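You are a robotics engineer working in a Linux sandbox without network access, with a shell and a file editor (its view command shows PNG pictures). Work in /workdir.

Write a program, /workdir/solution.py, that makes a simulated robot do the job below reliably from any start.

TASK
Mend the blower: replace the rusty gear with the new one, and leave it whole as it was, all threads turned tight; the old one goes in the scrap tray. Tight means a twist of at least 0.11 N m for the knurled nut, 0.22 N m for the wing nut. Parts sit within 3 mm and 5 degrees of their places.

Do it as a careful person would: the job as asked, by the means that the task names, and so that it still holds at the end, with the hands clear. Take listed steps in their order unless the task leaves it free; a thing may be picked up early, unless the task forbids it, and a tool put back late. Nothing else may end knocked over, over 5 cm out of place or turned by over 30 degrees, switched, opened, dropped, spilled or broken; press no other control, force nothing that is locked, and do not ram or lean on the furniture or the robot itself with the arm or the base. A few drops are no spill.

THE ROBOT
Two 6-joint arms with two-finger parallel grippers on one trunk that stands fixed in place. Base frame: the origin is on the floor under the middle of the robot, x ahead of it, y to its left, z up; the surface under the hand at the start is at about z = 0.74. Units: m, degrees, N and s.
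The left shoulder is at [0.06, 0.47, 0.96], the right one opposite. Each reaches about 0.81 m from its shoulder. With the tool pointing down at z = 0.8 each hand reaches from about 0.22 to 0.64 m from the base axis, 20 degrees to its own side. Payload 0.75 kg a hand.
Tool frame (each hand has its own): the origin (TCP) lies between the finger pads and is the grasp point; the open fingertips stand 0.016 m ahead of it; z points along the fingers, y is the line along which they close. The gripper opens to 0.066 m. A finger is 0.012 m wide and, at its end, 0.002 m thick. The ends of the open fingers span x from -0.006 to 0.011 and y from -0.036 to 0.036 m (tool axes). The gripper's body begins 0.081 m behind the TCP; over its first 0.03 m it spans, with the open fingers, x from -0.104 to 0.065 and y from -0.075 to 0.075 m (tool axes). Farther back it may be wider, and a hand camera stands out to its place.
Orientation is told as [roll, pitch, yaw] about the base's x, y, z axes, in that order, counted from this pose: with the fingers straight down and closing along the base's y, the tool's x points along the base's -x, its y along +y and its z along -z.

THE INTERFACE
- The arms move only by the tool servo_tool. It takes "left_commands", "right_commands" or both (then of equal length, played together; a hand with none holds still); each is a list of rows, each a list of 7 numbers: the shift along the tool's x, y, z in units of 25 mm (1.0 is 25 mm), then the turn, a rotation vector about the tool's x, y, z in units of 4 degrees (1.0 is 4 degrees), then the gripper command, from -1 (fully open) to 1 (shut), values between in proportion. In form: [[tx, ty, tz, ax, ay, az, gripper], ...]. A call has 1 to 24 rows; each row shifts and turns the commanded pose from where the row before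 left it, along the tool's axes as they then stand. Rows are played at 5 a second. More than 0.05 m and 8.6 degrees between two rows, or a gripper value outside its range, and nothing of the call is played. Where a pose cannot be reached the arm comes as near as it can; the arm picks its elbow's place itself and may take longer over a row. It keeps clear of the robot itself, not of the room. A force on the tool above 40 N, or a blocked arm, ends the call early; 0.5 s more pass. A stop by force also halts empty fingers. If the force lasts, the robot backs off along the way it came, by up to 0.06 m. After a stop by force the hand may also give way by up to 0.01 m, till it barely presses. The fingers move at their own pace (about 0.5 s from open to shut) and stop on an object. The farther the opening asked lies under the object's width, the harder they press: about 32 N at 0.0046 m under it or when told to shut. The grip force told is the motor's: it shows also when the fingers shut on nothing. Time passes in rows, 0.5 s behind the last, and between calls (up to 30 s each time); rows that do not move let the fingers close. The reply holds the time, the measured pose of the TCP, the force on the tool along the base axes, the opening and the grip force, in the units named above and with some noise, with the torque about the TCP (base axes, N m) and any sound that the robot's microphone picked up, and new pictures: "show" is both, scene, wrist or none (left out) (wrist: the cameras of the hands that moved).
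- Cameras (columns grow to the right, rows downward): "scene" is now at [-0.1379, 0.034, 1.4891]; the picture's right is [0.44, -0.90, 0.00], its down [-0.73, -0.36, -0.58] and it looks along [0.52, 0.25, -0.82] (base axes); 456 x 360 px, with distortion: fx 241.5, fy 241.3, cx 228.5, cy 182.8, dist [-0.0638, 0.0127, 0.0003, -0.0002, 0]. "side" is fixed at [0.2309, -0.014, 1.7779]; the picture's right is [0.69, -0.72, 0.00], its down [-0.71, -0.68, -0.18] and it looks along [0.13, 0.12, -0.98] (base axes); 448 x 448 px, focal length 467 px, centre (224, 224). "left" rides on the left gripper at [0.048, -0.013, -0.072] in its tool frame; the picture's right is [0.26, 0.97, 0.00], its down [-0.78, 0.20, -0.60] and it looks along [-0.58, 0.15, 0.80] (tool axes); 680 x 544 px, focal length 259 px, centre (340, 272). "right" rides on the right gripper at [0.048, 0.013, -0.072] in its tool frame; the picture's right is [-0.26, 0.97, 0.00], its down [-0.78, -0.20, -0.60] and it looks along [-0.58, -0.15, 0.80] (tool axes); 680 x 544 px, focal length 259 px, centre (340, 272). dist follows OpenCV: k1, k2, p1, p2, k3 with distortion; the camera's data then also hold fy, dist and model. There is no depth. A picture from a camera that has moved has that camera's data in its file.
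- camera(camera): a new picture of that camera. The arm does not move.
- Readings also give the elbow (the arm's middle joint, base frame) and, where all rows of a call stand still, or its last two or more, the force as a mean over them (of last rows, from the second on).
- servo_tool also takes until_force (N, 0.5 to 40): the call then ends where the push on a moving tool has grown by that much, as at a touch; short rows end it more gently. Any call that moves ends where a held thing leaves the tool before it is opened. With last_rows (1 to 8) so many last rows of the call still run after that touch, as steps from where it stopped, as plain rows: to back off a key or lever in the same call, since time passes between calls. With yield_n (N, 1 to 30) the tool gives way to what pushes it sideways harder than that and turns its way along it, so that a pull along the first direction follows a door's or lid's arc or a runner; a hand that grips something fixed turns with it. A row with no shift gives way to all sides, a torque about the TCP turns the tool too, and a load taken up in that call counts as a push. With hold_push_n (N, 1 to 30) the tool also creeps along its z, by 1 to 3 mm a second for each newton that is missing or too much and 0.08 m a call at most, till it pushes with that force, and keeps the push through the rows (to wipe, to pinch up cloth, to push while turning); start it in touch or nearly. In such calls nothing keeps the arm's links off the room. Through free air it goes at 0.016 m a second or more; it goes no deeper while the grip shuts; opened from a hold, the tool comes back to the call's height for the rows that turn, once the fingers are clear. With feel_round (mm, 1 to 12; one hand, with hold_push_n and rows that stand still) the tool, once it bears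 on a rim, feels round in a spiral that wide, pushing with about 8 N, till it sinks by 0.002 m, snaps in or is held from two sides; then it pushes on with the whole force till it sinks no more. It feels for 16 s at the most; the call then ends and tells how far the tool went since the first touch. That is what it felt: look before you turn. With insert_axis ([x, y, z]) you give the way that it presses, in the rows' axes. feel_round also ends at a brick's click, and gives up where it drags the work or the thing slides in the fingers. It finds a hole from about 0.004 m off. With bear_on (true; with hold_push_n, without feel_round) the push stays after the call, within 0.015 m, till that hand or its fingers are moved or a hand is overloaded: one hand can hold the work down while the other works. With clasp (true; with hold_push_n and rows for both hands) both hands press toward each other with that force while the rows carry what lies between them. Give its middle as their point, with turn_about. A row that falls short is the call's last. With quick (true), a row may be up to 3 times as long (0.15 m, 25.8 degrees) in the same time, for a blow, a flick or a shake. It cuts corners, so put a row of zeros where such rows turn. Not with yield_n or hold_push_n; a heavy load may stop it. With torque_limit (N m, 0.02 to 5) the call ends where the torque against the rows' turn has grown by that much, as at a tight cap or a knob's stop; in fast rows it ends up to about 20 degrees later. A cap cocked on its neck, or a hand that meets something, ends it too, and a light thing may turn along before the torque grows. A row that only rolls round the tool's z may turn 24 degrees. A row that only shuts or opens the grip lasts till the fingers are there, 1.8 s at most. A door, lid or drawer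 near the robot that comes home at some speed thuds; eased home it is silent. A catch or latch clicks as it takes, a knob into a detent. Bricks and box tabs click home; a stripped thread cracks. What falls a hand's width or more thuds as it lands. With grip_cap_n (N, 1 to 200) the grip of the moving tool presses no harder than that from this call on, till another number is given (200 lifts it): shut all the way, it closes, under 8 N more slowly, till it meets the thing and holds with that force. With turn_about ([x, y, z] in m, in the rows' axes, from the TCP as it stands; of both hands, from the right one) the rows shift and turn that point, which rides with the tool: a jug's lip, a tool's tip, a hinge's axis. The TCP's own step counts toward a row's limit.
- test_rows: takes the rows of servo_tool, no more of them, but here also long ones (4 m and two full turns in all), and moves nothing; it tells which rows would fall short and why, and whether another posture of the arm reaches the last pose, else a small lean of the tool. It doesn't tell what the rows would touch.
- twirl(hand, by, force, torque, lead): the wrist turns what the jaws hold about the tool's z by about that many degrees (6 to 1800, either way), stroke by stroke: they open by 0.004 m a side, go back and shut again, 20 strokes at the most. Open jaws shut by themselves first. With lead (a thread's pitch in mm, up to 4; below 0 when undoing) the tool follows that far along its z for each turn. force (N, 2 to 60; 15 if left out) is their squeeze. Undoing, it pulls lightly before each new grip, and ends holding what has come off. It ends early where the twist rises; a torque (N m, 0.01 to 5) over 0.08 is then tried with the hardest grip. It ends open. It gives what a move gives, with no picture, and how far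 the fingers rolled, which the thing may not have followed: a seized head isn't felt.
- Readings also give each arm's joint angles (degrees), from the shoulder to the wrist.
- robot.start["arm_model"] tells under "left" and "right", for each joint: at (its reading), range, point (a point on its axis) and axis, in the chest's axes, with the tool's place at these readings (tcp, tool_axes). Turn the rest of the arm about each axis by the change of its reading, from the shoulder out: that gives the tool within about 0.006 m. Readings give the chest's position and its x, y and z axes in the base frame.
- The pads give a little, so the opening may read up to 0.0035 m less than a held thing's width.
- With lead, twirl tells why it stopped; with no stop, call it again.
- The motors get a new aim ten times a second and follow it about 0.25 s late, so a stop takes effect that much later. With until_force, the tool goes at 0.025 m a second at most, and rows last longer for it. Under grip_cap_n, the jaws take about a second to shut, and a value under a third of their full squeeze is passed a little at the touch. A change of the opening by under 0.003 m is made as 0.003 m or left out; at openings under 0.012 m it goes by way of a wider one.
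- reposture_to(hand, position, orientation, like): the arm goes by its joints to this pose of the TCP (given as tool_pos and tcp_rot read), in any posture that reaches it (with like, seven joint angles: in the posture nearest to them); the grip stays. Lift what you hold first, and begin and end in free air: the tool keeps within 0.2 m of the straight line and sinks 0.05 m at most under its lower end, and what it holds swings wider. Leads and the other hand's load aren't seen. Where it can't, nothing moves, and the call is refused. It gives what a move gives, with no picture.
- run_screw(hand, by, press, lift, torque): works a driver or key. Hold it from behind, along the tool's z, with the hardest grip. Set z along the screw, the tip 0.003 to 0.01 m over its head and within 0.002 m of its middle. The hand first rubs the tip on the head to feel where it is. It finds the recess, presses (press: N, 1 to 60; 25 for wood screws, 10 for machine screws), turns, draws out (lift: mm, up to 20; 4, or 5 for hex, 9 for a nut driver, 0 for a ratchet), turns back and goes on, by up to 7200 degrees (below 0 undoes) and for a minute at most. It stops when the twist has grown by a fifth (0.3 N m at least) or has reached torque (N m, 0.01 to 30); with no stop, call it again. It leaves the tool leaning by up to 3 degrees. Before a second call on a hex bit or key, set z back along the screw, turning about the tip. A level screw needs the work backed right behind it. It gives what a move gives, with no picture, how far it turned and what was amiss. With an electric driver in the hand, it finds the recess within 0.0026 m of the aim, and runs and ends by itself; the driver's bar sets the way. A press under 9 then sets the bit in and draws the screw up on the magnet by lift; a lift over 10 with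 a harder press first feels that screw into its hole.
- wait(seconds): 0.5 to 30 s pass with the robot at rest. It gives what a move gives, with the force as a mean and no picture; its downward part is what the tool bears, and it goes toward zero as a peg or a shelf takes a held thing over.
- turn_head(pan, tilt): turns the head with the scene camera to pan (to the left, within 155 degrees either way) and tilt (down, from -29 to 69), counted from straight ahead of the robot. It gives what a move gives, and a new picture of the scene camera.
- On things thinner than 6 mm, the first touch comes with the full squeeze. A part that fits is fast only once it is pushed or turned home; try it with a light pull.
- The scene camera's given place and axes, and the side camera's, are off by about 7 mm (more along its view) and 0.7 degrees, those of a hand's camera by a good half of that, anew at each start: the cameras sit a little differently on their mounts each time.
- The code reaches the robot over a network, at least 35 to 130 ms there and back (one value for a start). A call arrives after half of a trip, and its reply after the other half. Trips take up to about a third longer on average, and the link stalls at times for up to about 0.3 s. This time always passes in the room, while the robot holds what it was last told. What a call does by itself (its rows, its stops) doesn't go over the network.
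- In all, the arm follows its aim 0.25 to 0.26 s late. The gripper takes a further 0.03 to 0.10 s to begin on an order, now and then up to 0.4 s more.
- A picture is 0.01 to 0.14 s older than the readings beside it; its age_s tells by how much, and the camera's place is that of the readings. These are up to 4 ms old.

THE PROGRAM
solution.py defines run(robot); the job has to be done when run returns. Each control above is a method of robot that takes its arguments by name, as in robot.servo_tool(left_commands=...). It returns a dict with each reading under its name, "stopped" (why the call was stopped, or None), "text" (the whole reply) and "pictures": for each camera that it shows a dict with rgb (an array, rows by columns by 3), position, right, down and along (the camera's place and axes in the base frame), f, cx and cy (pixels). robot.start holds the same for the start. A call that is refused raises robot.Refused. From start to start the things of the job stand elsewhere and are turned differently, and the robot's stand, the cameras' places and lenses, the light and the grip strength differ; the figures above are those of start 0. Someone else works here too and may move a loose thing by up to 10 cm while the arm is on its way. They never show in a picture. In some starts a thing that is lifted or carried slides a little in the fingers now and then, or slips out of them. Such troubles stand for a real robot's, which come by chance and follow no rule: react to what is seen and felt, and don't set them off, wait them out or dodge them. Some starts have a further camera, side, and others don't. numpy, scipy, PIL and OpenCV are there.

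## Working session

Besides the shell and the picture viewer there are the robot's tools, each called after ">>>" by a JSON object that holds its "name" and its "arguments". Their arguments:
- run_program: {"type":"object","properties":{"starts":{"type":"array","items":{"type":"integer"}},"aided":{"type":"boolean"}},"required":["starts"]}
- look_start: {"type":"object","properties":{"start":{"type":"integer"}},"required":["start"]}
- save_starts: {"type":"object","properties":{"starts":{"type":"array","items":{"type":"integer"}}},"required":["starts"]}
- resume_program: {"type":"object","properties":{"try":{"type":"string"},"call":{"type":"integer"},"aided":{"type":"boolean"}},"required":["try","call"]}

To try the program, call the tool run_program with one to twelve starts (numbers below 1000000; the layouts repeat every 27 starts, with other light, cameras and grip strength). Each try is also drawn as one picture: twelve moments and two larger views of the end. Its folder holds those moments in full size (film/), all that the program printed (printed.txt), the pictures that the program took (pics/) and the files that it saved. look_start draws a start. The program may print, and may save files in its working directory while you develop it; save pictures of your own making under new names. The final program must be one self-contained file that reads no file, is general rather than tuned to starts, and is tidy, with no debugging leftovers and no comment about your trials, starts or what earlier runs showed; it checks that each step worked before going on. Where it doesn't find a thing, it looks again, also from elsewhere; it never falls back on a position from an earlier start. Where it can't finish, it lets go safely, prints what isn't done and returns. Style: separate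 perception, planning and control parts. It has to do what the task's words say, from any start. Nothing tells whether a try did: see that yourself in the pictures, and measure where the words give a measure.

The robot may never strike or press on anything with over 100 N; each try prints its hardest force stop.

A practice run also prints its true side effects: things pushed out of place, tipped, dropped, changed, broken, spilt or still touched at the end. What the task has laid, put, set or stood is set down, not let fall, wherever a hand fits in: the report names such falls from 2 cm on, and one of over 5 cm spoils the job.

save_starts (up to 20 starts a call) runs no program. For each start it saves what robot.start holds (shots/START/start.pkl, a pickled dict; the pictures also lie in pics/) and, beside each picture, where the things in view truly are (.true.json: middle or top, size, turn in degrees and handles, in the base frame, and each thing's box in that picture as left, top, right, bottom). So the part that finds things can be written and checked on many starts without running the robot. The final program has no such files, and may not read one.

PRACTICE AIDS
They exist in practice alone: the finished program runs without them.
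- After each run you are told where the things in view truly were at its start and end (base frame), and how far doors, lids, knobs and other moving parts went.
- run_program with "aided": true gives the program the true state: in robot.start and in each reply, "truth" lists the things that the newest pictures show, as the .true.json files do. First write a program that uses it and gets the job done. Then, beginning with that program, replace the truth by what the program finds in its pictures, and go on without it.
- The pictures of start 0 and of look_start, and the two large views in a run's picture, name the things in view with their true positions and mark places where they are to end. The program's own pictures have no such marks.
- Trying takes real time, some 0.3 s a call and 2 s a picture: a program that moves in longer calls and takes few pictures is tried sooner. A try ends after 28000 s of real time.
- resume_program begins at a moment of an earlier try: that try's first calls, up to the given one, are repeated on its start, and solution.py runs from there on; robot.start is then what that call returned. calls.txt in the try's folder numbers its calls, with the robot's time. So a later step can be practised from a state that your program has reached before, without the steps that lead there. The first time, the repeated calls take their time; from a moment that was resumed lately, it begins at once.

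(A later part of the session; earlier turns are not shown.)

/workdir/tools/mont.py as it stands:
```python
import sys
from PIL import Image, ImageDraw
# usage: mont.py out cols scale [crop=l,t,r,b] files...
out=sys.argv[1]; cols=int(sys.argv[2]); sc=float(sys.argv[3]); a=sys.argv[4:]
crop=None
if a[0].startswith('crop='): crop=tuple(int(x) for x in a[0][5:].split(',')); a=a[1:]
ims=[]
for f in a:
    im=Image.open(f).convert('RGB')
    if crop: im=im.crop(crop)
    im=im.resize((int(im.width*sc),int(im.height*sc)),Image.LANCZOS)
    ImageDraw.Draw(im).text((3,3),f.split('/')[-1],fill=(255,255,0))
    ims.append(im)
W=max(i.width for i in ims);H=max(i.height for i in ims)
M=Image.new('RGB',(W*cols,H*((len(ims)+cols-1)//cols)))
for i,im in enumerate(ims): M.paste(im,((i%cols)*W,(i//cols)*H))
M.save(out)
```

```bash
cd /workdir; head -12 runs/004_start4/printed.txt; ls runs/004_start4 runs/004_start4/pics | head -30; python3 -c "
import pickle
L=pickle.load(open('runs/004_start4/log.pkl','rb'))
for r in L[2:7]: print(r['text'][:300] if 'short' not in r['text'] else r['text']); print('--', r['text'][-300:])
" | head -120
```

```text
go [ 0.35 -0.4   1.05] [0. 0. 0.] err [ 1.7  1.1 -3.4] [0.5, 1.0, -0.2] F [10.1, 2.9, 4.6] None t 2.5
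go [0.52 0.2  1.03] [  0. -25.   0.] err [-0.4  1.  -0.3] [-0.3, -24.6, 0.2] F [-10.5, 6.6, -2.6] None t 4.7
[{'name': 'blower leaflet', 'centre': [0.673, 0.203, 0.873], 'size': [0.42, 0.193, 0.265], 'yaw': -95.0, 'tilt': 0, 'foot_top_z': [0.74, 1.005]}]
go [0.62 0.28 1.06] [  0. -35.   0.] err [-2.9 -0.9 -0.2] [-0.4, -34.6, 0.1] F [-10.5, 4.3, -3.3] None t 6.4
go [0.62 0.17 1.06] [  0. -35.   0.] err [ 2.5 -1.4  8. ] [-1.0, -35.7, 0.2] F [1.8, -0.7, 3.8] None t 8.0
go [0.62 0.06 1.06] [  0. -35.   0.] err [  2.4  96.3 -15. ] [0.6, -33.7, -0.5] F [8.7, -5.7, 0.5] None t 9.0
go [0.45 0.1  1.05] [0. 0. 0.] err [  0.8  96.1 -17.7] [1.0, 1.6, 0.0] F [7.2, -5.1, -0.7] None t 10.7
go [0.402 0.08  0.98 ] [0. 0. 4.] err [  2.   97.7 -12.3] [0.8, 1.3, 3.8] F [11.9, -9.6, 2.3] None t 12.2
go [0.3222 0.0744 0.95  ] [0. 0. 4.] err [ 1.1 96.8 -8.4] [0.8, 0.9, 3.7] F [9.2, -8.7, 0.5] None t 13.8
go [0.2623 0.0702 0.87  ] [0. 0. 4.] err [ 1.4 97.8  1.3] [-0.4, -0.1, 3.7] F [1.7, -2.8, 3.3] None t 15.4
go [0.2623 0.0702 1.    ] [0. 0. 4.] err [ -2.5  99.  -12.4] [1.0, 0.8, 3.8] F [0.7, -0.9, -4.4] None t 16.8
go [0.402 0.08  0.98 ] [  0.   0. -41.] err [-3.7 98.1  2.7] [-0.3, -0.3, -40.9] F [-10.1, 7.6, -3.2] None t 19.0
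runs/004_start4:
calls.txt
film
film.png
log.pkl
pics
printed.txt
solution.py

runs/004_start4/pics:
000_left.json
000_left.png
000_right.json
000_right.png
000_scene.json
000_scene.png
000_side.json
000_side.png
002_left.json
002_left.png
003_left.json
003_left.png
005_left.json
005_left.png
006_left.json
006_left.png
008_left.json
008_left.png
010_left.json
010_left.png
time_s: 4.7
left_tool_pos: [0.5196, 0.201, 1.0297]
left_tcp_rot: [-0.3, -24.6, 0.2]
left_wrist_force: [-10.5, 6.6, -2.6]
left_mean force: [-9.89, 6.99, -3.61]
left_wrist_torque: [0.23, 0.17, 0.1]
left_opening: 0.0661
left_finger_force: 0.0
left_joint angles: [35.5, 20.9, 0.0, 70.6, -14.8, 68.7, 38.5
-- ight_joint angles: [13.0, -10.5, 0.0, 104.3, 0.8, 87.2, 13.0]
right_elbow: [0.0639, -0.4689, 1.266]
left joints allow a turn about the tool's z of: [210.0, -130.0]
chest position: [-0.0001, -0.0001, 0.9601]
chest axes: [[1.0, 0.0, 0.0], [0.0, 1.0, 0.0], [0.0, 0.0, 1.0]]
head pan, tilt: [-11.5, 53.5]
time_s: 6.4
left_tool_pos: [0.6171, 0.2791, 1.0598]
left_tcp_rot: [-0.4, -34.6, 0.1]
left_wrist_force: [-10.5, 4.3, -3.3]
left_mean force: [-12.42, 5.25, -3.99]
left_wrist_torque: [0.14, 0.24, 0.11]
left_opening: 0.0661
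left_finger_force: 0.1
left_joint angles: [23.1, 25.6, 0.0, 60.7, -14.3, 62.1, 2
-- ight_joint angles: [13.0, -10.6, 0.0, 104.4, 0.8, 87.2, 13.0]
right_elbow: [0.063, -0.4688, 1.2662]
left joints allow a turn about the tool's z of: [200.0, -150.0]
chest position: [-0.0001, -0.0001, 0.9601]
chest axes: [[1.0, 0.0, 0.0], [0.0, 1.0, 0.0], [0.0, 0.0, 1.0]]
head pan, tilt: [-11.5, 53.5]
time_s: 8.0
left_tool_pos: [0.6225, 0.1686, 1.068]
left_tcp_rot: [-1.0, -35.7, 0.2]
left_wrist_force: [1.8, -0.7, 3.8]
left_mean force: [-8.29, 5.62, -2.18]
left_wrist_torque: [-0.12, -0.19, -0.07]
left_opening: 0.0661
left_finger_force: 0.1
left_joint angles: [33.8, 44.9, 0.0, 25.7, -18.5, 78.8, 32
-- ight_joint angles: [13.0, -10.6, 0.0, 104.4, 0.8, 87.1, 13.0]
right_elbow: [0.063, -0.4688, 1.2662]
left joints allow a turn about the tool's z of: [200.0, -140.0]
chest position: [-0.0001, -0.0001, 0.9601]
chest axes: [[1.0, 0.0, 0.0], [0.0, 1.0, 0.0], [0.0, 0.0, 1.0]]
head pan, tilt: [-11.5, 53.5]
time_s: 9.0
left_tool_pos: [0.6224, 0.1563, 1.045]
left_tcp_rot: [0.6, -33.7, -0.5]
left_wrist_force: [8.7, -5.7, 0.5]
left_wrist_torque: [0.05, 0.23, 0.05]
left_opening: 0.0661
left_finger_force: 0.0
left_joint angles: [34.9, 51.7, 0.0, 16.3, -18.9, 83.8, 31.8]
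left_elbow: [0.2829, 0.3139, 1.099]
left hand out of reach, approached as far as the arm can: row 1 (row 1: the arm is stretched; short by 0.025 m and 0.0 degrees)
right_tool_pos: [0.3511, -0.3998, 1.0463]
right_tcp_rot: [0.6, 1.1, -0.1]
right_wrist_force: [7.7, 1.7, 1.8]
right_wrist_torque: [-0.13, 0.18, -0.03]
right_opening: 0.0661
right_finger_force: 0.1
right_joint angles: [13.0, -10.6, 0.0, 104.4, 0.8, 87.1, 13.0]
right_elbow: [0.063, -0.4688, 1.2662]
left joints allow a turn about the tool's z of: [200.0, -140.0]
chest position: [-0.0001, -0.0001, 0.9601]
chest axes: [[1.0, 0.0, 0.0], [0.0, 1.0, 0.0], [0.0, 0.0, 1.0]]
head pan, tilt: [-11.5, 53.5]
-- ight_joint angles: [13.0, -10.6, 0.0, 104.4, 0.8, 87.1, 13.0]
right_elbow: [0.063, -0.4688, 1.2662]
left joints allow a turn about the tool's z of: [200.0, -140.0]
chest position: [-0.0001, -0.0001, 0.9601]
chest axes: [[1.0, 0.0, 0.0], [0.0, 1.0, 0.0], [0.0, 0.0, 1.0]]
head pan, tilt: [-11.5, 53.5]
time_s: 12.2
left_tool_pos: [0.404, 0.1777, 0.9677]
left_tcp_rot: [0.8, 1.3, 3.8]
left_wrist_force: [11.9, -9.6, 2.3]
left_mean force: [11.58, -8.65, 1.34]
left_wrist_torque: [0.2, 0.17, -0.11]
left_opening: 0.0661
left_finger_force: 0.0
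left_joint angles: [40.2, 20.6, 0.0, 79.5, 0.3, 81.5, 43.9]
le
-- ight_joint angles: [13.0, -10.7, 0.0, 104.5, 0.9, 87.1, 12.9]
right_elbow: [0.063, -0.4688, 1.2662]
left joints allow a turn about the tool's z of: [220.0, -130.0]
chest position: [-0.0001, -0.0001, 0.9601]
chest axes: [[1.0, 0.0, 0.0], [0.0, 1.0, 0.0], [0.0, 0.0, 1.0]]
head pan, tilt: [-11.5, 53.5]
```

```bash
cd /workdir/runs/004_start4/pics; ls *left.png; python3 -c "
from PIL import Image
ims=[Image.open(f).rotate(180).crop((0,130,680,544)).resize((1360,828),Image.LANCZOS) for f in ['003_left.png','005_left.png']]
M=Image.new('RGB',(1360,1656))
for i,m in enumerate(ims): M.paste(m,(0,828*i))
M.save('/workdir/out/a.png')"
```

```text
000_left.png
002_left.png
003_left.png
005_left.png
006_left.png
008_left.png
010_left.png
011_left.png
013_left.png
015_left.png
016_left.png
018_left.png
020_left.png
021_left.png
023_left.png
025_left.png
026_left.png
030_left.png
031_left.png
033_left.png
035_left.png
036_left.png
037_left.png
```

View /workdir/out/a.png

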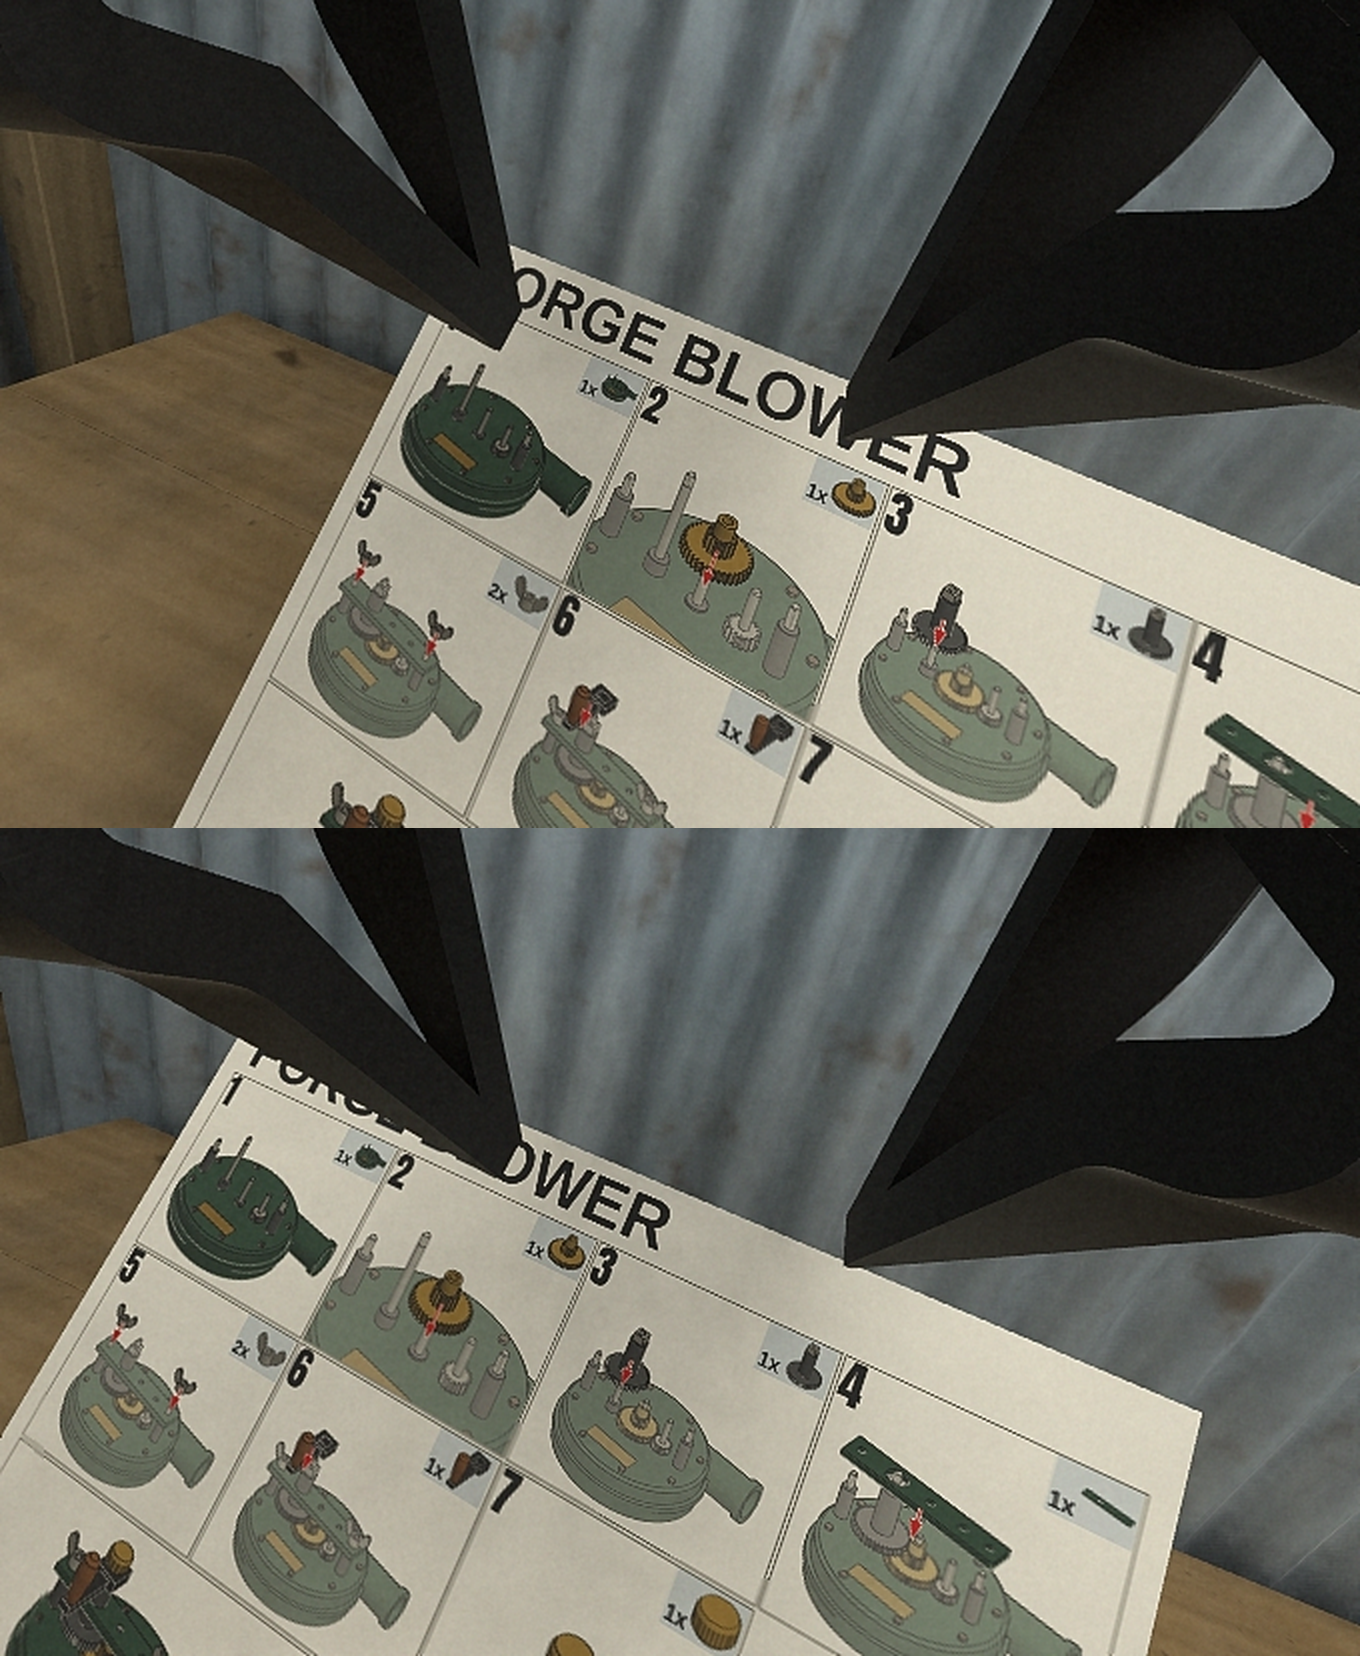

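```bash
cd /workdir/runs/004_start4/pics; python3 /workdir/tools/mont.py /workdir/out/a.png 3 1 008_left.png 010_left.png 013_left.png 018_left.png 020_left.png 023_left.png 030_left.png 031_left.png 036_left.png
```

```text
(no output)
```

View /workdir/out/a.png

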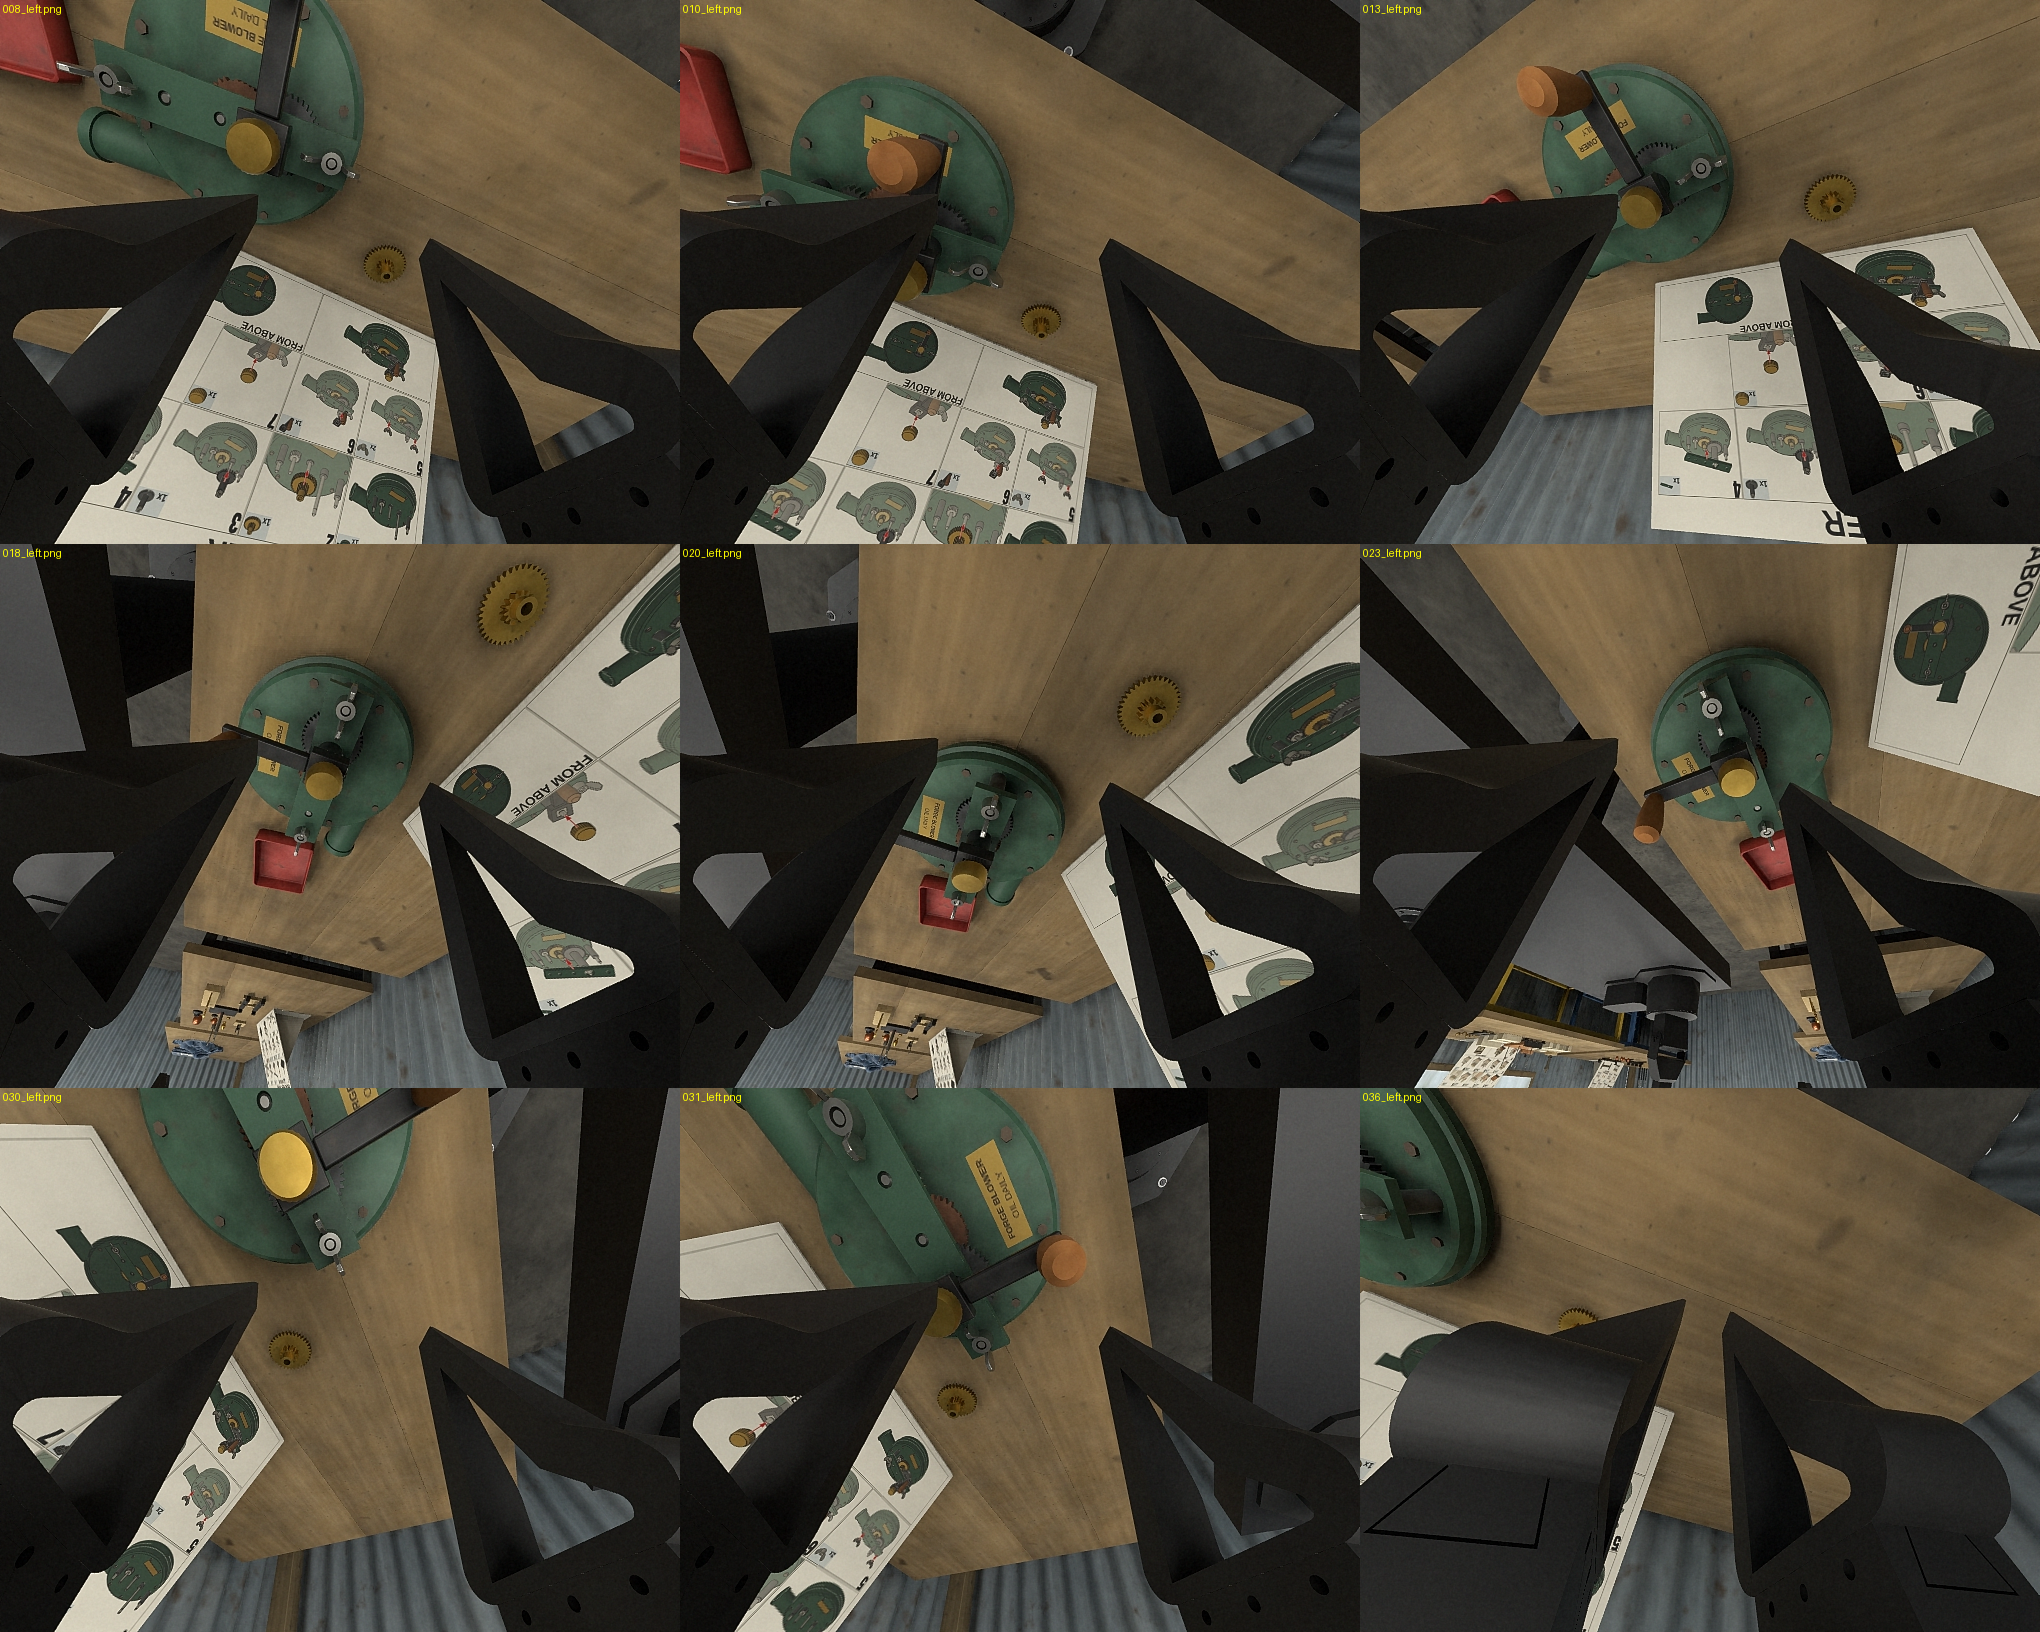

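```bash
cd /workdir; cat > dev/kin.py <<'E'
import numpy as np
from scipy.spatial.transform import Rotation as Rot
R0=np.diag([-1.,1.,-1.])
def rpy2R(rpy): return Rot.from_euler('xyz',rpy,degrees=True).as_matrix()@R0
def R2rpy(R): return Rot.from_matrix(R@R0).as_euler('xyz',degrees=True)
IDX=[0,1,3,4,5,6]
class Kin:
    def __init__(s,start,side):
        m=start['arm_model'][side]; s.c=np.array(start['chest position'])
        s.at=np.array(m['at'])[IDX]; s.pt=np.array(m['point'])[IDX]+s.c; ax=np.array(m['axis'])[IDX]
        s.ax=ax/np.linalg.norm(ax,axis=1)[:,None]
        s.tcp=np.array(m['tcp'])+s.c; s.R=Rot.from_matrix(np.array(m['tool_axes']).T).as_matrix()
    def fk(s,q,jac=False):
        R=np.eye(3);t=np.zeros(3);A=[];P=[]
        for a,p,d in zip(s.ax,s.pt,np.radians(np.asarray(q)-s.at)):
            A.append(R@a);P.append(R@p+t)
            Q=Rot.from_rotvec(a*d).as_matrix()
            t=t+R@(p-Q@p);R=R@Q
        pos=R@s.tcp+t
        if not jac: return pos,R@s.R
        A=np.array(A);P=np.array(P)
        return pos,R@s.R,np.vstack([np.cross(A,pos-P).T,A.T])
    def ik(s,p,R,q):
        q=np.array(q,float)
        for i in range(30):
            a,B,J=s.fk(q,True)
            e=np.r_[p-a,Rot.from_matrix(R@B.T).as_rotvec()]
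            d=np.degrees(np.linalg.solve(J.T@J+1e-7*np.eye(6),J.T@e)); q+=d*min(1,20/max(1e-9,np.abs(d).max()))
            if np.abs(d).max()<1e-4: break
        return q
E
cat > /tmp/a.py <<'E'
import sys; sys.path.insert(0,'dev')
from kin import *
import pickle,json
L=pickle.load(open('runs/004_start4/log.pkl','rb'))
K=Kin(L[0],'left')
for r in L[1::2]:
    q=np.array(r['left_joint angles'])[IDX]
    p,R=K.fk(q); Rm=rpy2R(r['left_tcp_rot']); c=r['pictures']['left']
    Rc=np.array([c['right'],c['down'],c['along']]).T
    print(q,np.round((p-r['left_tool_pos'])*1000,2),np.round(np.degrees(Rot.from_matrix(R@Rm.T).as_rotvec()),2), np.round(Rm.T@(c['position']-r['left_tool_pos'])*1000,2),np.round(Rot.from_matrix(Rm.T@Rc).as_rotvec(degrees=True),2))
for s in range(27):
    T={}
    for c in ['scene','left','right','side']:
        t=json.load(open(f'shots/{s}/pics/000_{c}.true.json'))
        for th in t['things']: T[(th['name'],tuple(th.get('centre',th.get('top'))))]=th
    d=pickle.load(open(f'shots/{s}/start.pkl','rb'))
    o=[]
    for (n,c),th in sorted(T.items(),key=lambda x:(x[0][0],x[0][1][1])):
        if n in('wing nut','rusty gear','knurled nut','scrap tray','new gear'):
            o.append('%s %.3f/%.3f'%(n[:4],np.hypot(c[0]-.06,c[1]-.47),np.hypot(c[0]-.06,c[1]+.47)))
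    c=d['pictures']['left']; Rm=rpy2R(d['left_tcp_rot'])
    print(s,' '.join(o), c['f'],np.round(Rm.T@(c['position']-d['left_tool_pos'])*1000,1),d['arm_model']['left']['point'][1],d['chest position'][2])
E
python3 /tmp/a.py
```

```text
[49.5  2.8 82.2  0.  95.6 49.5] [-0.    0.2  -0.08] [-0.04  0.04  0.05] [ 48.37 -12.68 -71.26] [-31.07 -23.97  72.48]
[ 23.1  25.6  60.7 -14.3  62.1  26.2] [ 0.01  0.62 -0.14] [0.09 0.08 0.07] [ 48.92 -12.76 -71.32] [-31.11 -23.89  72.47]
[ 34.9  51.7  16.3 -18.9  83.8  31.8] [ 0.08 -0.32  0.65] [-0.   -0.08 -0.03] [ 48.79 -12.75 -71.14] [-31.14 -23.91  72.44]
[48.5 11.8 97.7  0.3 71.7 52. ] [-0.14 -0.19  0.09] [-0.03  0.01 -0.05] [ 48.22 -12.9  -71.24] [-31.07 -23.93  72.45]
[40.7 18.  80.5  0.3 81.3 -0.4] [-0.27 -0.37  0.2 ] [ 0.04  0.03 -0.1 ] [ 47.86 -12.65 -71.29] [-31.11 -23.96  72.48]
[ 40.4   3.8 125.4   0.4  51.7  -0.8] [-0.17 -0.22  0.29] [ 0.02  0.05 -0.  ] [ 48.33 -12.79 -71.37] [-31.08 -23.96  72.41]
[ 32.3  11.9  97.4   0.4  72.1 -54. ] [-0.34 -0.43 -0.21] [-0.03  0.05 -0.03] [ 48.39 -12.7  -71.41] [-31.14 -24.03  72.39]
[ 40.3  17.9  80.9   0.2  81.  -90.6] [-0.43 -0.24  0.  ] [ 0.05 -0.04 -0.02] [ 48.24 -12.91 -71.3 ] [-31.17 -23.98  72.49]
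[  23.4   28.6   85.1    0.5   65.9 -108. ] [-0.32  0.17  0.22] [ 0.02 -0.05  0.05] [ 48.4  -13.21 -71.36] [-31.17 -23.98  72.39]
[50.4 20.4 82.7  0.1 76.4 99.4] [-0.21  0.23  0.05] [ 0.07 -0.03  0.07] [ 48.38 -12.78 -71.42] [-31.16 -24.    72.45]
[ 14.2  -6.2 120.2   0.6  67.1  14.1] [-0.41 -0.1  -0.32] [0.04 0.15 0.09] [ 48.08 -12.99 -71.4 ] [-31.14 -23.89  72.43]
[ 14.   -6.4 120.2   0.7  66.9  13.8] [ 0.1  -0.09  0.21] [-0.05 -0.01  0.03] [ 48.32 -12.81 -71.04] [-31.08 -23.95  72.5 ]
0 knur 0.437/0.812 new  0.257/0.915 rust 0.472/0.789 scra 0.604/0.486 wing 0.534/0.756 wing 0.399/0.839 258.7 [ 48.3 -12.9 -71.4] [0.06, 0.47, 0.0] 0.9601
1 knur 0.478/0.723 new  0.430/0.872 rust 0.501/0.686 scra 0.760/0.465 wing 0.545/0.622 wing 0.455/0.767 258.7 [ 48.5 -13.1 -71.4] [0.06, 0.47, 0.0] 0.96
2 knur 0.488/0.729 new  0.299/0.780 rust 0.515/0.694 scra 0.770/0.377 wing 0.564/0.636 wing 0.460/0.769 258.7 [ 48.3 -12.9 -71.4] [0.06, 0.47, 0.0] 0.96
3 knur 0.470/0.704 new  0.635/0.770 rust 0.502/0.671 scra 0.779/0.376 wing 0.558/0.617 wing 0.436/0.742 258.7 [ 48.5 -12.9 -71.1] [0.06, 0.47, 0.0] 0.9601
4 knur 0.493/0.674 new  0.488/0.863 rust 0.525/0.641 scra 0.733/0.457 wing 0.582/0.587 wing 0.459/0.712 258.7 [ 48.4 -12.7 -71.3] [0.06, 0.47, 0.0] 0.9601
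5 knur 0.505/0.738 new  0.470/0.865 rust 0.534/0.705 scra 0.822/0.533 wing 0.585/0.652 wing 0.475/0.776 258.7 [ 48.5 -12.8 -71.3] [0.06, 0.47, 0.0] 0.96
6 knur 0.408/0.787 new  0.347/0.986 rust 0.403/0.749 scra 0.616/0.471 wing 0.404/0.684 wing 0.420/0.830 258.7 [ 48.7 -13.3 -71.3] [0.06, 0.47, 0.0] 0.96
7 knur 0.538/0.683 new  0.484/0.836 rust 0.565/0.648 scra 0.825/0.474 wing 0.614/0.590 wing 0.510/0.723 258.7 [ 48.2 -12.8 -71.3] [0.06, 0.47, 0.0] 0.9599
8 knur 0.487/0.818 new  0.386/0.981 rust 0.513/0.788 scra 0.670/0.567 wing 0.561/0.736 wing 0.461/0.855 258.7 [ 48.3 -12.7 -71.8] [0.06, 0.47, 0.0] 0.9601
9 knur 0.476/0.705 new  0.370/0.880 rust 0.494/0.666 scra 0.761/0.429 wing 0.531/0.597 wing 0.460/0.751 258.7 [ 48.2 -12.6 -71.2] [0.06, 0.47, 0.0] 0.96
10 knur 0.388/0.832 new  0.244/1.004 rust 0.390/0.791 wing 0.400/0.722 wing 0.393/0.878 258.7 [ 48.1 -12.5 -71.4] [0.06, 0.47, 0.0] 0.9601
11 knur 0.430/0.717 new  0.361/0.950 rust 0.470/0.709 scra 0.709/0.491 wing 0.539/0.700 wing 0.384/0.729 258.7 [ 48.1 -12.9 -71.8] [0.06, 0.47, 0.0] 0.9601
12 knur 0.491/0.724 new  0.327/0.828 rust 0.518/0.689 scra 0.778/0.448 wing 0.566/0.630 wing 0.464/0.765 258.7 [ 48.6 -12.9 -71.4] [0.06, 0.47, 0.0] 0.96
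13 knur 0.517/0.672 new  0.382/0.880 rust 0.528/0.631 scra 0.763/0.413 wing 0.553/0.563 wing 0.508/0.718 258.7 [ 48.4 -12.8 -71.3] [0.06, 0.47, 0.0] 0.96
14 knur 0.465/0.705 new  0.283/0.834 rust 0.484/0.666 scra 0.794/0.407 wing 0.522/0.598 wing 0.448/0.751 258.7 [ 48.3 -12.8 -71.5] [0.06, 0.47, 0.0] 0.9599
15 knur 0.489/0.755 new  0.260/0.957 rust 0.484/0.716 scra 0.650/0.423 wing 0.483/0.650 wing 0.498/0.800 258.7 [ 48.  -12.8 -71.2] [0.06, 0.47, 0.0] 0.96
16 knur 0.515/0.633 new  0.407/0.783 rust 0.537/0.594 scra 0.779/0.384 wing 0.580/0.526 wing 0.493/0.678 258.7 [ 48.4 -13.1 -71.7] [0.06, 0.47, 0.0] 0.9599
17 knur 0.406/0.834 new  0.365/1.064 rust 0.403/0.794 wing 0.408/0.726 wing 0.415/0.880 258.7 [ 48.8 -12.7 -71.2] [0.06, 0.47, 0.0] 0.9601
18 knur 0.455/0.782 new  0.303/0.915 rust 0.492/0.762 scra 0.698/0.407 wing 0.557/0.732 wing 0.415/0.806 258.7 [ 48.3 -12.8 -71.3] [0.06, 0.47, 0.0] 0.9601
19 knur 0.496/0.687 new  0.263/0.836 rust 0.531/0.658 scra 0.785/0.377 wing 0.594/0.614 wing 0.457/0.719 258.7 [ 48.2 -12.9 -71.1] [0.06, 0.47, 0.0] 0.9599
20 knur 0.475/0.699 new  0.380/0.876 rust 0.515/0.685 scra 0.748/0.429 wing 0.585/0.665 wing 0.430/0.718 258.7 [ 48.3 -13.1 -71.9] [0.06, 0.47, 0.0] 0.9599
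21 knur 0.491/0.734 new  0.392/0.855 rust 0.509/0.695 scra 0.766/0.385 wing 0.548/0.629 wing 0.472/0.777 258.7 [ 48.3 -12.8 -71.3] [0.06, 0.47, 0.0] 0.9599
22 knur 0.523/0.693 new  0.426/0.907 rust 0.540/0.653 wing 0.575/0.586 wing 0.507/0.738 258.7 [ 46. -12. -68.] [0.06, 0.47, 0.0] 0.9599
23 knur 0.422/0.767 new  0.229/0.910 rust 0.433/0.727 scra 0.639/0.475 wing 0.462/0.657 wing 0.412/0.813 258.7 [ 48.3 -12.9 -71.2] [0.06, 0.47, 0.0] 0.96
24 knur 0.480/0.680 new  0.339/0.867 rust 0.520/0.663 scra 0.778/0.469 wing 0.589/0.640 wing 0.434/0.701 258.7 [ 48.2 -12.9 -71.5] [0.06, 0.47, 0.0] 0.96
25 knur 0.512/0.746 new  0.490/0.940 rust 0.533/0.709 scra 0.775/0.428 wing 0.574/0.646 wing 0.493/0.788 258.7 [ 48.4 -12.9 -71.4] [0.06, 0.47, 0.0] 0.9601
26 knur 0.495/0.623 new  0.489/0.862 rust 0.530/0.588 scra 0.782/0.409 wing 0.590/0.533 wing 0.458/0.661 258.7 [ 48.4 -13.  -71.5] [0.06, 0.47, 0.0] 0.9598
```

```bash
cd /workdir; cat > dev/base.py <<'E'
import pickle, math
def Rz(a): return Rot.from_euler('z',a,degrees=True).as_matrix()
LOG=[]; TRACE=[]
def reach_ok(side,p,R,m=0.600):
    w=np.array(p)-R[:,2]*0.2-np.array([0.06,0.47 if side=='left' else -0.47,0.96])
    d=np.linalg.norm(w)
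    if d>m: return False
    el=np.degrees(np.arcsin(w[2]/d)+np.arccos(d/0.6058))
    return el>11
class Arm:
    def __init__(s,robot,side):
        s.robot=robot; s.side=side; s.grip=-1; s.take(robot.start); s.cp=s.p.copy(); s.cR=s.R.copy()
    def take(s,r):
        s.r=r
        s.p=np.array(r[s.side+'_tool_pos']); s.R=rpy2R(r[s.side+'_tcp_rot'])
        if hasattr(s,'cp'):
            r['cmd']=(s.side,s.cp.copy(),s.cR.copy())
            TRACE.append({k:v for k,v in r.items() if k not in('pictures','truth')})
        if r.get('pictures'): LOG.append(r)
        return r
    def rows(s,p,R,step=0.04,astep=8,grip=None):
        p0,R0_=s.cp,s.cR
        if grip is not None: s.grip=grip
        rv=Rot.from_matrix(R0_.T@R).as_rotvec()
        n=int(max(1,math.ceil(np.linalg.norm(p-p0)/step),math.ceil(np.degrees(np.linalg.norm(rv))/astep)))
        out=[];Rc=R0_
        for i in range(n):
            out.append(list(Rc.T@(p-p0)/n/0.025)+list(np.degrees(rv)/n/4)+[s.grip])
            Rc=Rc@Rot.from_rotvec(rv/n).as_matrix()
        s.cp=p.copy(); s.cR=R.copy()
        return [[float(x) for x in r] for r in out]
    def still(s,n): return [[0,0,0,0,0,0,s.grip]]*n
    def play(s,rows,**kw):
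        for i in range(0,len(rows),24):
            k=dict(kw)
            if i+24<len(rows): k.pop('show',None)
            r=s.take(s.robot.servo_tool(**{s.side+'_commands':rows[i:i+24]},**k))
        if 'reach' in r['text'] or r['stopped']:
            print('!!',r['stopped'],[l for l in r['text'].split('\n') if 'reach' in l]); s.cp=s.p.copy(); s.cR=s.R.copy()
        return r
    def go(s,p,rpy,step=0.04,grip=None,hold=0,quiet=False,**kw):
        R=rpy2R(rpy) if np.ndim(rpy)==1 else rpy
        if not reach_ok(s.side,p,R): print('skip',p,rpy); return None
        r=s.play(s.rows(np.array(p,float),R,step,grip=grip)+s.still(hold),**kw)
        if not quiet: print('go',np.round(p,4),np.round(R2rpy(R),1),'err',np.round((s.p-p)*1000,1),r[s.side+'_tcp_rot'],'F',r[s.side+'_wrist_force'],r['stopped'],'t',r['time_s'])
        return r
    def pic(s):
        return s.take(s.robot.camera(camera=s.side))
def thing(r,name): return [t for t in r['truth'] if t['name']==name]
def dump(): pickle.dump(LOG,open('log.pkl','wb')); pickle.dump(TRACE,open('trace.pkl','wb'))
E
cat > dev/e3.py <<'E'
def run(robot):
    L=Arm(robot,'left'); Rr=Arm(robot,'right')
    Rr.go([0.35,-0.4,1.05],[0,0,0])
    b=thing(robot.start,'gear bridge')[0]; c=np.array(b['centre']); yaw=b['yaw']+90
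    kw=dict(show='wrist',hold=2,quiet=True)
    def at(x,y,z): 
        p=c+Rz(yaw)@np.array([x,y,0]); p[2]=z; return p
    L.go(at(0,0.03,1.0),[0,0,yaw],**kw)
    for g in (-0.5,0,0.5,1,-1):
        L.go(at(0,0.03,1.0),[0,0,yaw],grip=g,show='wrist',hold=4,quiet=True)
    for a in (0,-40,-80,-120,-160,-120,-80,-40,0,40,80,40,0):
        L.go(at(0,0.03,0.96),[0,0,yaw+a],**kw)
    for x,y,z in ((0,0.08,0.95),(0,-0.03,0.95),(0.04,0.03,0.95),(-0.05,0.03,0.96),(-0.08,0,0.96),(-0.1,0.1,0.96),(0,0.03,1.04)):
        L.go(at(x,y,z),[0,0,yaw],**kw)
    L.go(at(-0.1,0,1.0),[0,0,yaw],quiet=True)
    for x,y,z,pi in ((-0.13,-0.03,0.96,0),(-0.13,-0.03,0.88,0),(-0.12,-0.035,0.84,0),(-0.13,-0.03,0.80,0),(-0.13,-0.03,0.80,-15),(-0.13,-0.03,0.96,0)):
        L.go(at(x,y,z),[0,pi,yaw],**kw)
    L.go(at(0,0.15,1.0),[0,0,yaw-90],quiet=True)
    for x,y,z,pi in ((0,0.15,0.92,0),(0,0.13,0.86,0),(0,0.14,0.82,0),(0,0.14,0.82,-20),(0,0.14,0.82,-40),(0,0.15,0.97,0)):
        L.go(at(x,y,z),[0,pi,yaw-90],**kw)
    L.go([0.3,0.4,1.05],[0,0,0])
    kw=dict(show='wrist',hold=2,quiet=True)
    Rr.go(at(-0.03,-0.1,1.0),[0,0,yaw],**kw)
    for g in (-0.5,0,0.5,1,-1):
        Rr.go(at(-0.03,-0.1,1.0),[0,0,yaw],grip=g,show='wrist',hold=4,quiet=True)
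    for a in (0,45,90,135,90):
        Rr.go(at(-0.02,-0.1,0.93),[0,0,yaw+a],**kw)
    for x,y,z,pi in ((-0.02,-0.14,0.88,0),(-0.02,-0.14,0.83,-20),(-0.02,-0.14,0.83,-40),(-0.02,-0.15,0.97,0)):
        Rr.go(at(x,y,z),[0,pi,yaw+90],**kw)
    dump()
E
cat dev/kin.py dev/base.py dev/e3.py > solution.py
```

```text
(no output)
```

>>> {"name": "run_program", "arguments": {"starts": [4,2], "aided": true}}

```text
start 4: the program ran to its end; ended at 93 s after 51 calls; force stops 0; side effects: none; picture: runs/005_start4/film.png
truly, at the start (base frame, m): blower housing middle [0.404, 0.052, 0.81], turned -86.0 degrees; new gear middle [0.505, 0.27, 0.757], turned -135.0 degrees; crank wheel middle [0.399, 0.112, 0.836], turned -86.0 degrees; gear bridge middle [0.402, 0.08, 0.83], turned -86.0 degrees; crank middle [0.361, 0.11, 0.886], turned -176.0 degrees; knurled nut middle [0.399, 0.112, 0.879], turned -86.0 degrees; wing nut middle [0.396, 0.158, 0.846], turned -86.0 degrees; wing nut middle [0.407, 0.003, 0.846], turned -86.0 degrees; rusty gear middle [0.402, 0.072, 0.808], turned -86.0 degrees; tray top [0.409, -0.175, 0.744], turned -80.0 degrees; scrap tray middle [0.409, -0.175, 0.754], turned -80.0 degrees
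truly, at the end (base frame, m): blower housing middle [0.404, 0.052, 0.81], turned -86.0 degrees; new gear middle [0.505, 0.27, 0.757], turned -135.0 degrees; crank wheel middle [0.399, 0.112, 0.836], turned -86.0 degrees; gear bridge middle [0.402, 0.08, 0.83], turned -86.0 degrees; crank middle [0.361, 0.11, 0.886], turned -176.0 degrees; knurled nut middle [0.399, 0.112, 0.879], turned -86.0 degrees; wing nut middle [0.396, 0.158, 0.846], turned -86.0 degrees; wing nut middle [0.407, 0.003, 0.846], turned -86.0 degrees; rusty gear middle [0.402, 0.072, 0.808], turned -86.0 degrees; tray top [0.409, -0.175, 0.744], turned -80.0 degrees; scrap tray middle [0.409, -0.175, 0.754], turned -80.0 degrees; blower leaflet middle [0.673, 0.203, 0.873], turned -95.0 degrees
go [ 0.35 -0.4   1.05] [0. 0. 0.] err [ 1.9  0.7 -3.1] [0.5, 1.0, -0.2] F [9.8, 2.7, 3.8] None t 2.5
go [0.3  0.4  1.05] [0. 0. 0.] err [ 2.7 -1.3 -2.3] [-0.6, 0.3, -0.7] F [7.8, -3.1, 1.5] None t 75.0
skip [ 0.37904873 -0.0218491   1.        ] [0, 0, 4.0]
skip [ 0.37904873 -0.0218491   1.        ] [0, 0, 4.0]
skip [ 0.37904873 -0.0218491   1.        ] [0, 0, 4.0]
skip [ 0.37904873 -0.0218491   1.        ] [0, 0, 4.0]
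skip [ 0.37904873 -0.0218491   1.        ] [0, 0, 4.0]
skip [ 0.37904873 -0.0218491   1.        ] [0, 0, 4.0]

start 2: the program ran to its end; ended at 83 s after 45 calls; force stops 0; side effects: none; picture: runs/005_start2/film.png
truly, at the start (base frame, m): blower housing middle [0.433, 0.096, 0.81], turned -91.0 degrees; new gear middle [0.287, 0.276, 0.757], turned -43.0 degrees; crank wheel middle [0.433, 0.156, 0.836], turned -91.0 degrees; gear bridge middle [0.433, 0.124, 0.83], turned -91.0 degrees; crank middle [0.395, 0.156, 0.886], turned 179.0 degrees; knurled nut middle [0.433, 0.156, 0.879], turned -91.0 degrees; wing nut middle [0.434, 0.202, 0.846], turned -91.0 degrees; wing nut middle [0.432, 0.046, 0.846], turned -91.0 degrees; rusty gear middle [0.433, 0.115, 0.808], turned -91.0 degrees; tray top [0.359, -0.24, 0.744], turned -87.0 degrees; scrap tray middle [0.359, -0.24, 0.754], turned -87.0 degrees
truly, at the end (base frame, m): blower housing middle [0.433, 0.096, 0.81], turned -91.0 degrees; new gear middle [0.287, 0.276, 0.757], turned -43.0 degrees; crank wheel middle [0.433, 0.156, 0.836], turned -91.0 degrees; gear bridge middle [0.433, 0.124, 0.83], turned -91.0 degrees; crank middle [0.395, 0.156, 0.886], turned 179.0 degrees; knurled nut middle [0.433, 0.156, 0.879], turned -91.0 degrees; wing nut middle [0.434, 0.202, 0.846], turned -91.0 degrees; wing nut middle [0.432, 0.046, 0.846], turned -91.0 degrees; rusty gear middle [0.433, 0.115, 0.808], turned -91.0 degrees; tray top [0.359, -0.24, 0.744], turned -87.0 degrees; scrap tray middle [0.359, -0.24, 0.754], turned -87.0 degrees; blower leaflet middle [0.777, 0.02, 0.873], turned -101.0 degrees
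go [ 0.35 -0.4   1.05] [0. 0. 0.] err [ 1.9  0.5 -3.8] [0.4, 0.5, 0.0] F [9.4, 2.5, 2.9] None t 2.2
go [0.3  0.4  1.05] [0. 0. 0.] err [ 3.4 -2.8 -0.3] [-0.4, -0.1, -0.6] F [9.1, -3.6, 3.1] None t 76.8
skip [0.40125933 0.0245388  1.        ] [0, 0, -1.0]
skip [0.40125933 0.0245388  1.        ] [0, 0, -1.0]
skip [0.40125933 0.0245388  1.        ] [0, 0, -1.0]
skip [0.40125933 0.0245388  1.        ] [0, 0, -1.0]
skip [0.40125933 0.0245388  1.        ] [0, 0, -1.0]
skip [0.40125933 0.0245388  1.        ] [0, 0, -1.0]
skip [0.41125781 0.02436428 0.93      ] [0, 0, -1.0]
skip [0.41125781 0.02436428 0.93      ] [0, 0, 44.0]
skip [0.41125781 0.02436428 0.93      ] [0, 0, 89.0]
skip [0.41125781 0.02436428 0.93      ] [0, 0, 134.0]
skip [0.41125781 0.02436428 0.93      ] [0, 0, 89.0]
skip [ 0.41038519 -0.02562811  0.97      ] [0, 0, 89.0]
```

```bash
cd /workdir; cat > tools/ex.py <<'E'
import pickle,sys,os
from PIL import Image
d=sys.argv[1]; L=pickle.load(open(d+'/log.pkl','rb')); os.makedirs(d+'/v',exist_ok=True)
for i,r in enumerate(L):
    for c,p in r['pictures'].items():
        Image.fromarray(p['rgb']).save(f'{d}/v/{i:03d}{c[0] if c!="side" else "d"}.png')
print(len(L))
E
python3 tools/ex.py runs/005_start4; python3 tools/ex.py runs/005_start2; cd runs/005_start4/v; ls; python3 /workdir/tools/mont.py /workdir/out/a.png 6 0.5 0[0-4]*[lr].png
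```

```text
49
43
000d.png
000l.png
000r.png
000s.png
001d.png
001l.png
001r.png
001s.png
002l.png
003l.png
004l.png
005l.png
006l.png
007l.png
008l.png
009l.png
010l.png
011l.png
012l.png
013l.png
014l.png
015l.png
016l.png
017l.png
018l.png
019l.png
020l.png
021l.png
022l.png
023l.png
024l.png
025l.png
026l.png
027l.png
028l.png
029l.png
030l.png
031l.png
032l.png
033l.png
034l.png
035l.png
036l.png
037l.png
038l.png
039l.png
040r.png
041r.png
042r.png
043r.png
044r.png
045r.png
046r.png
047r.png
048r.png
```

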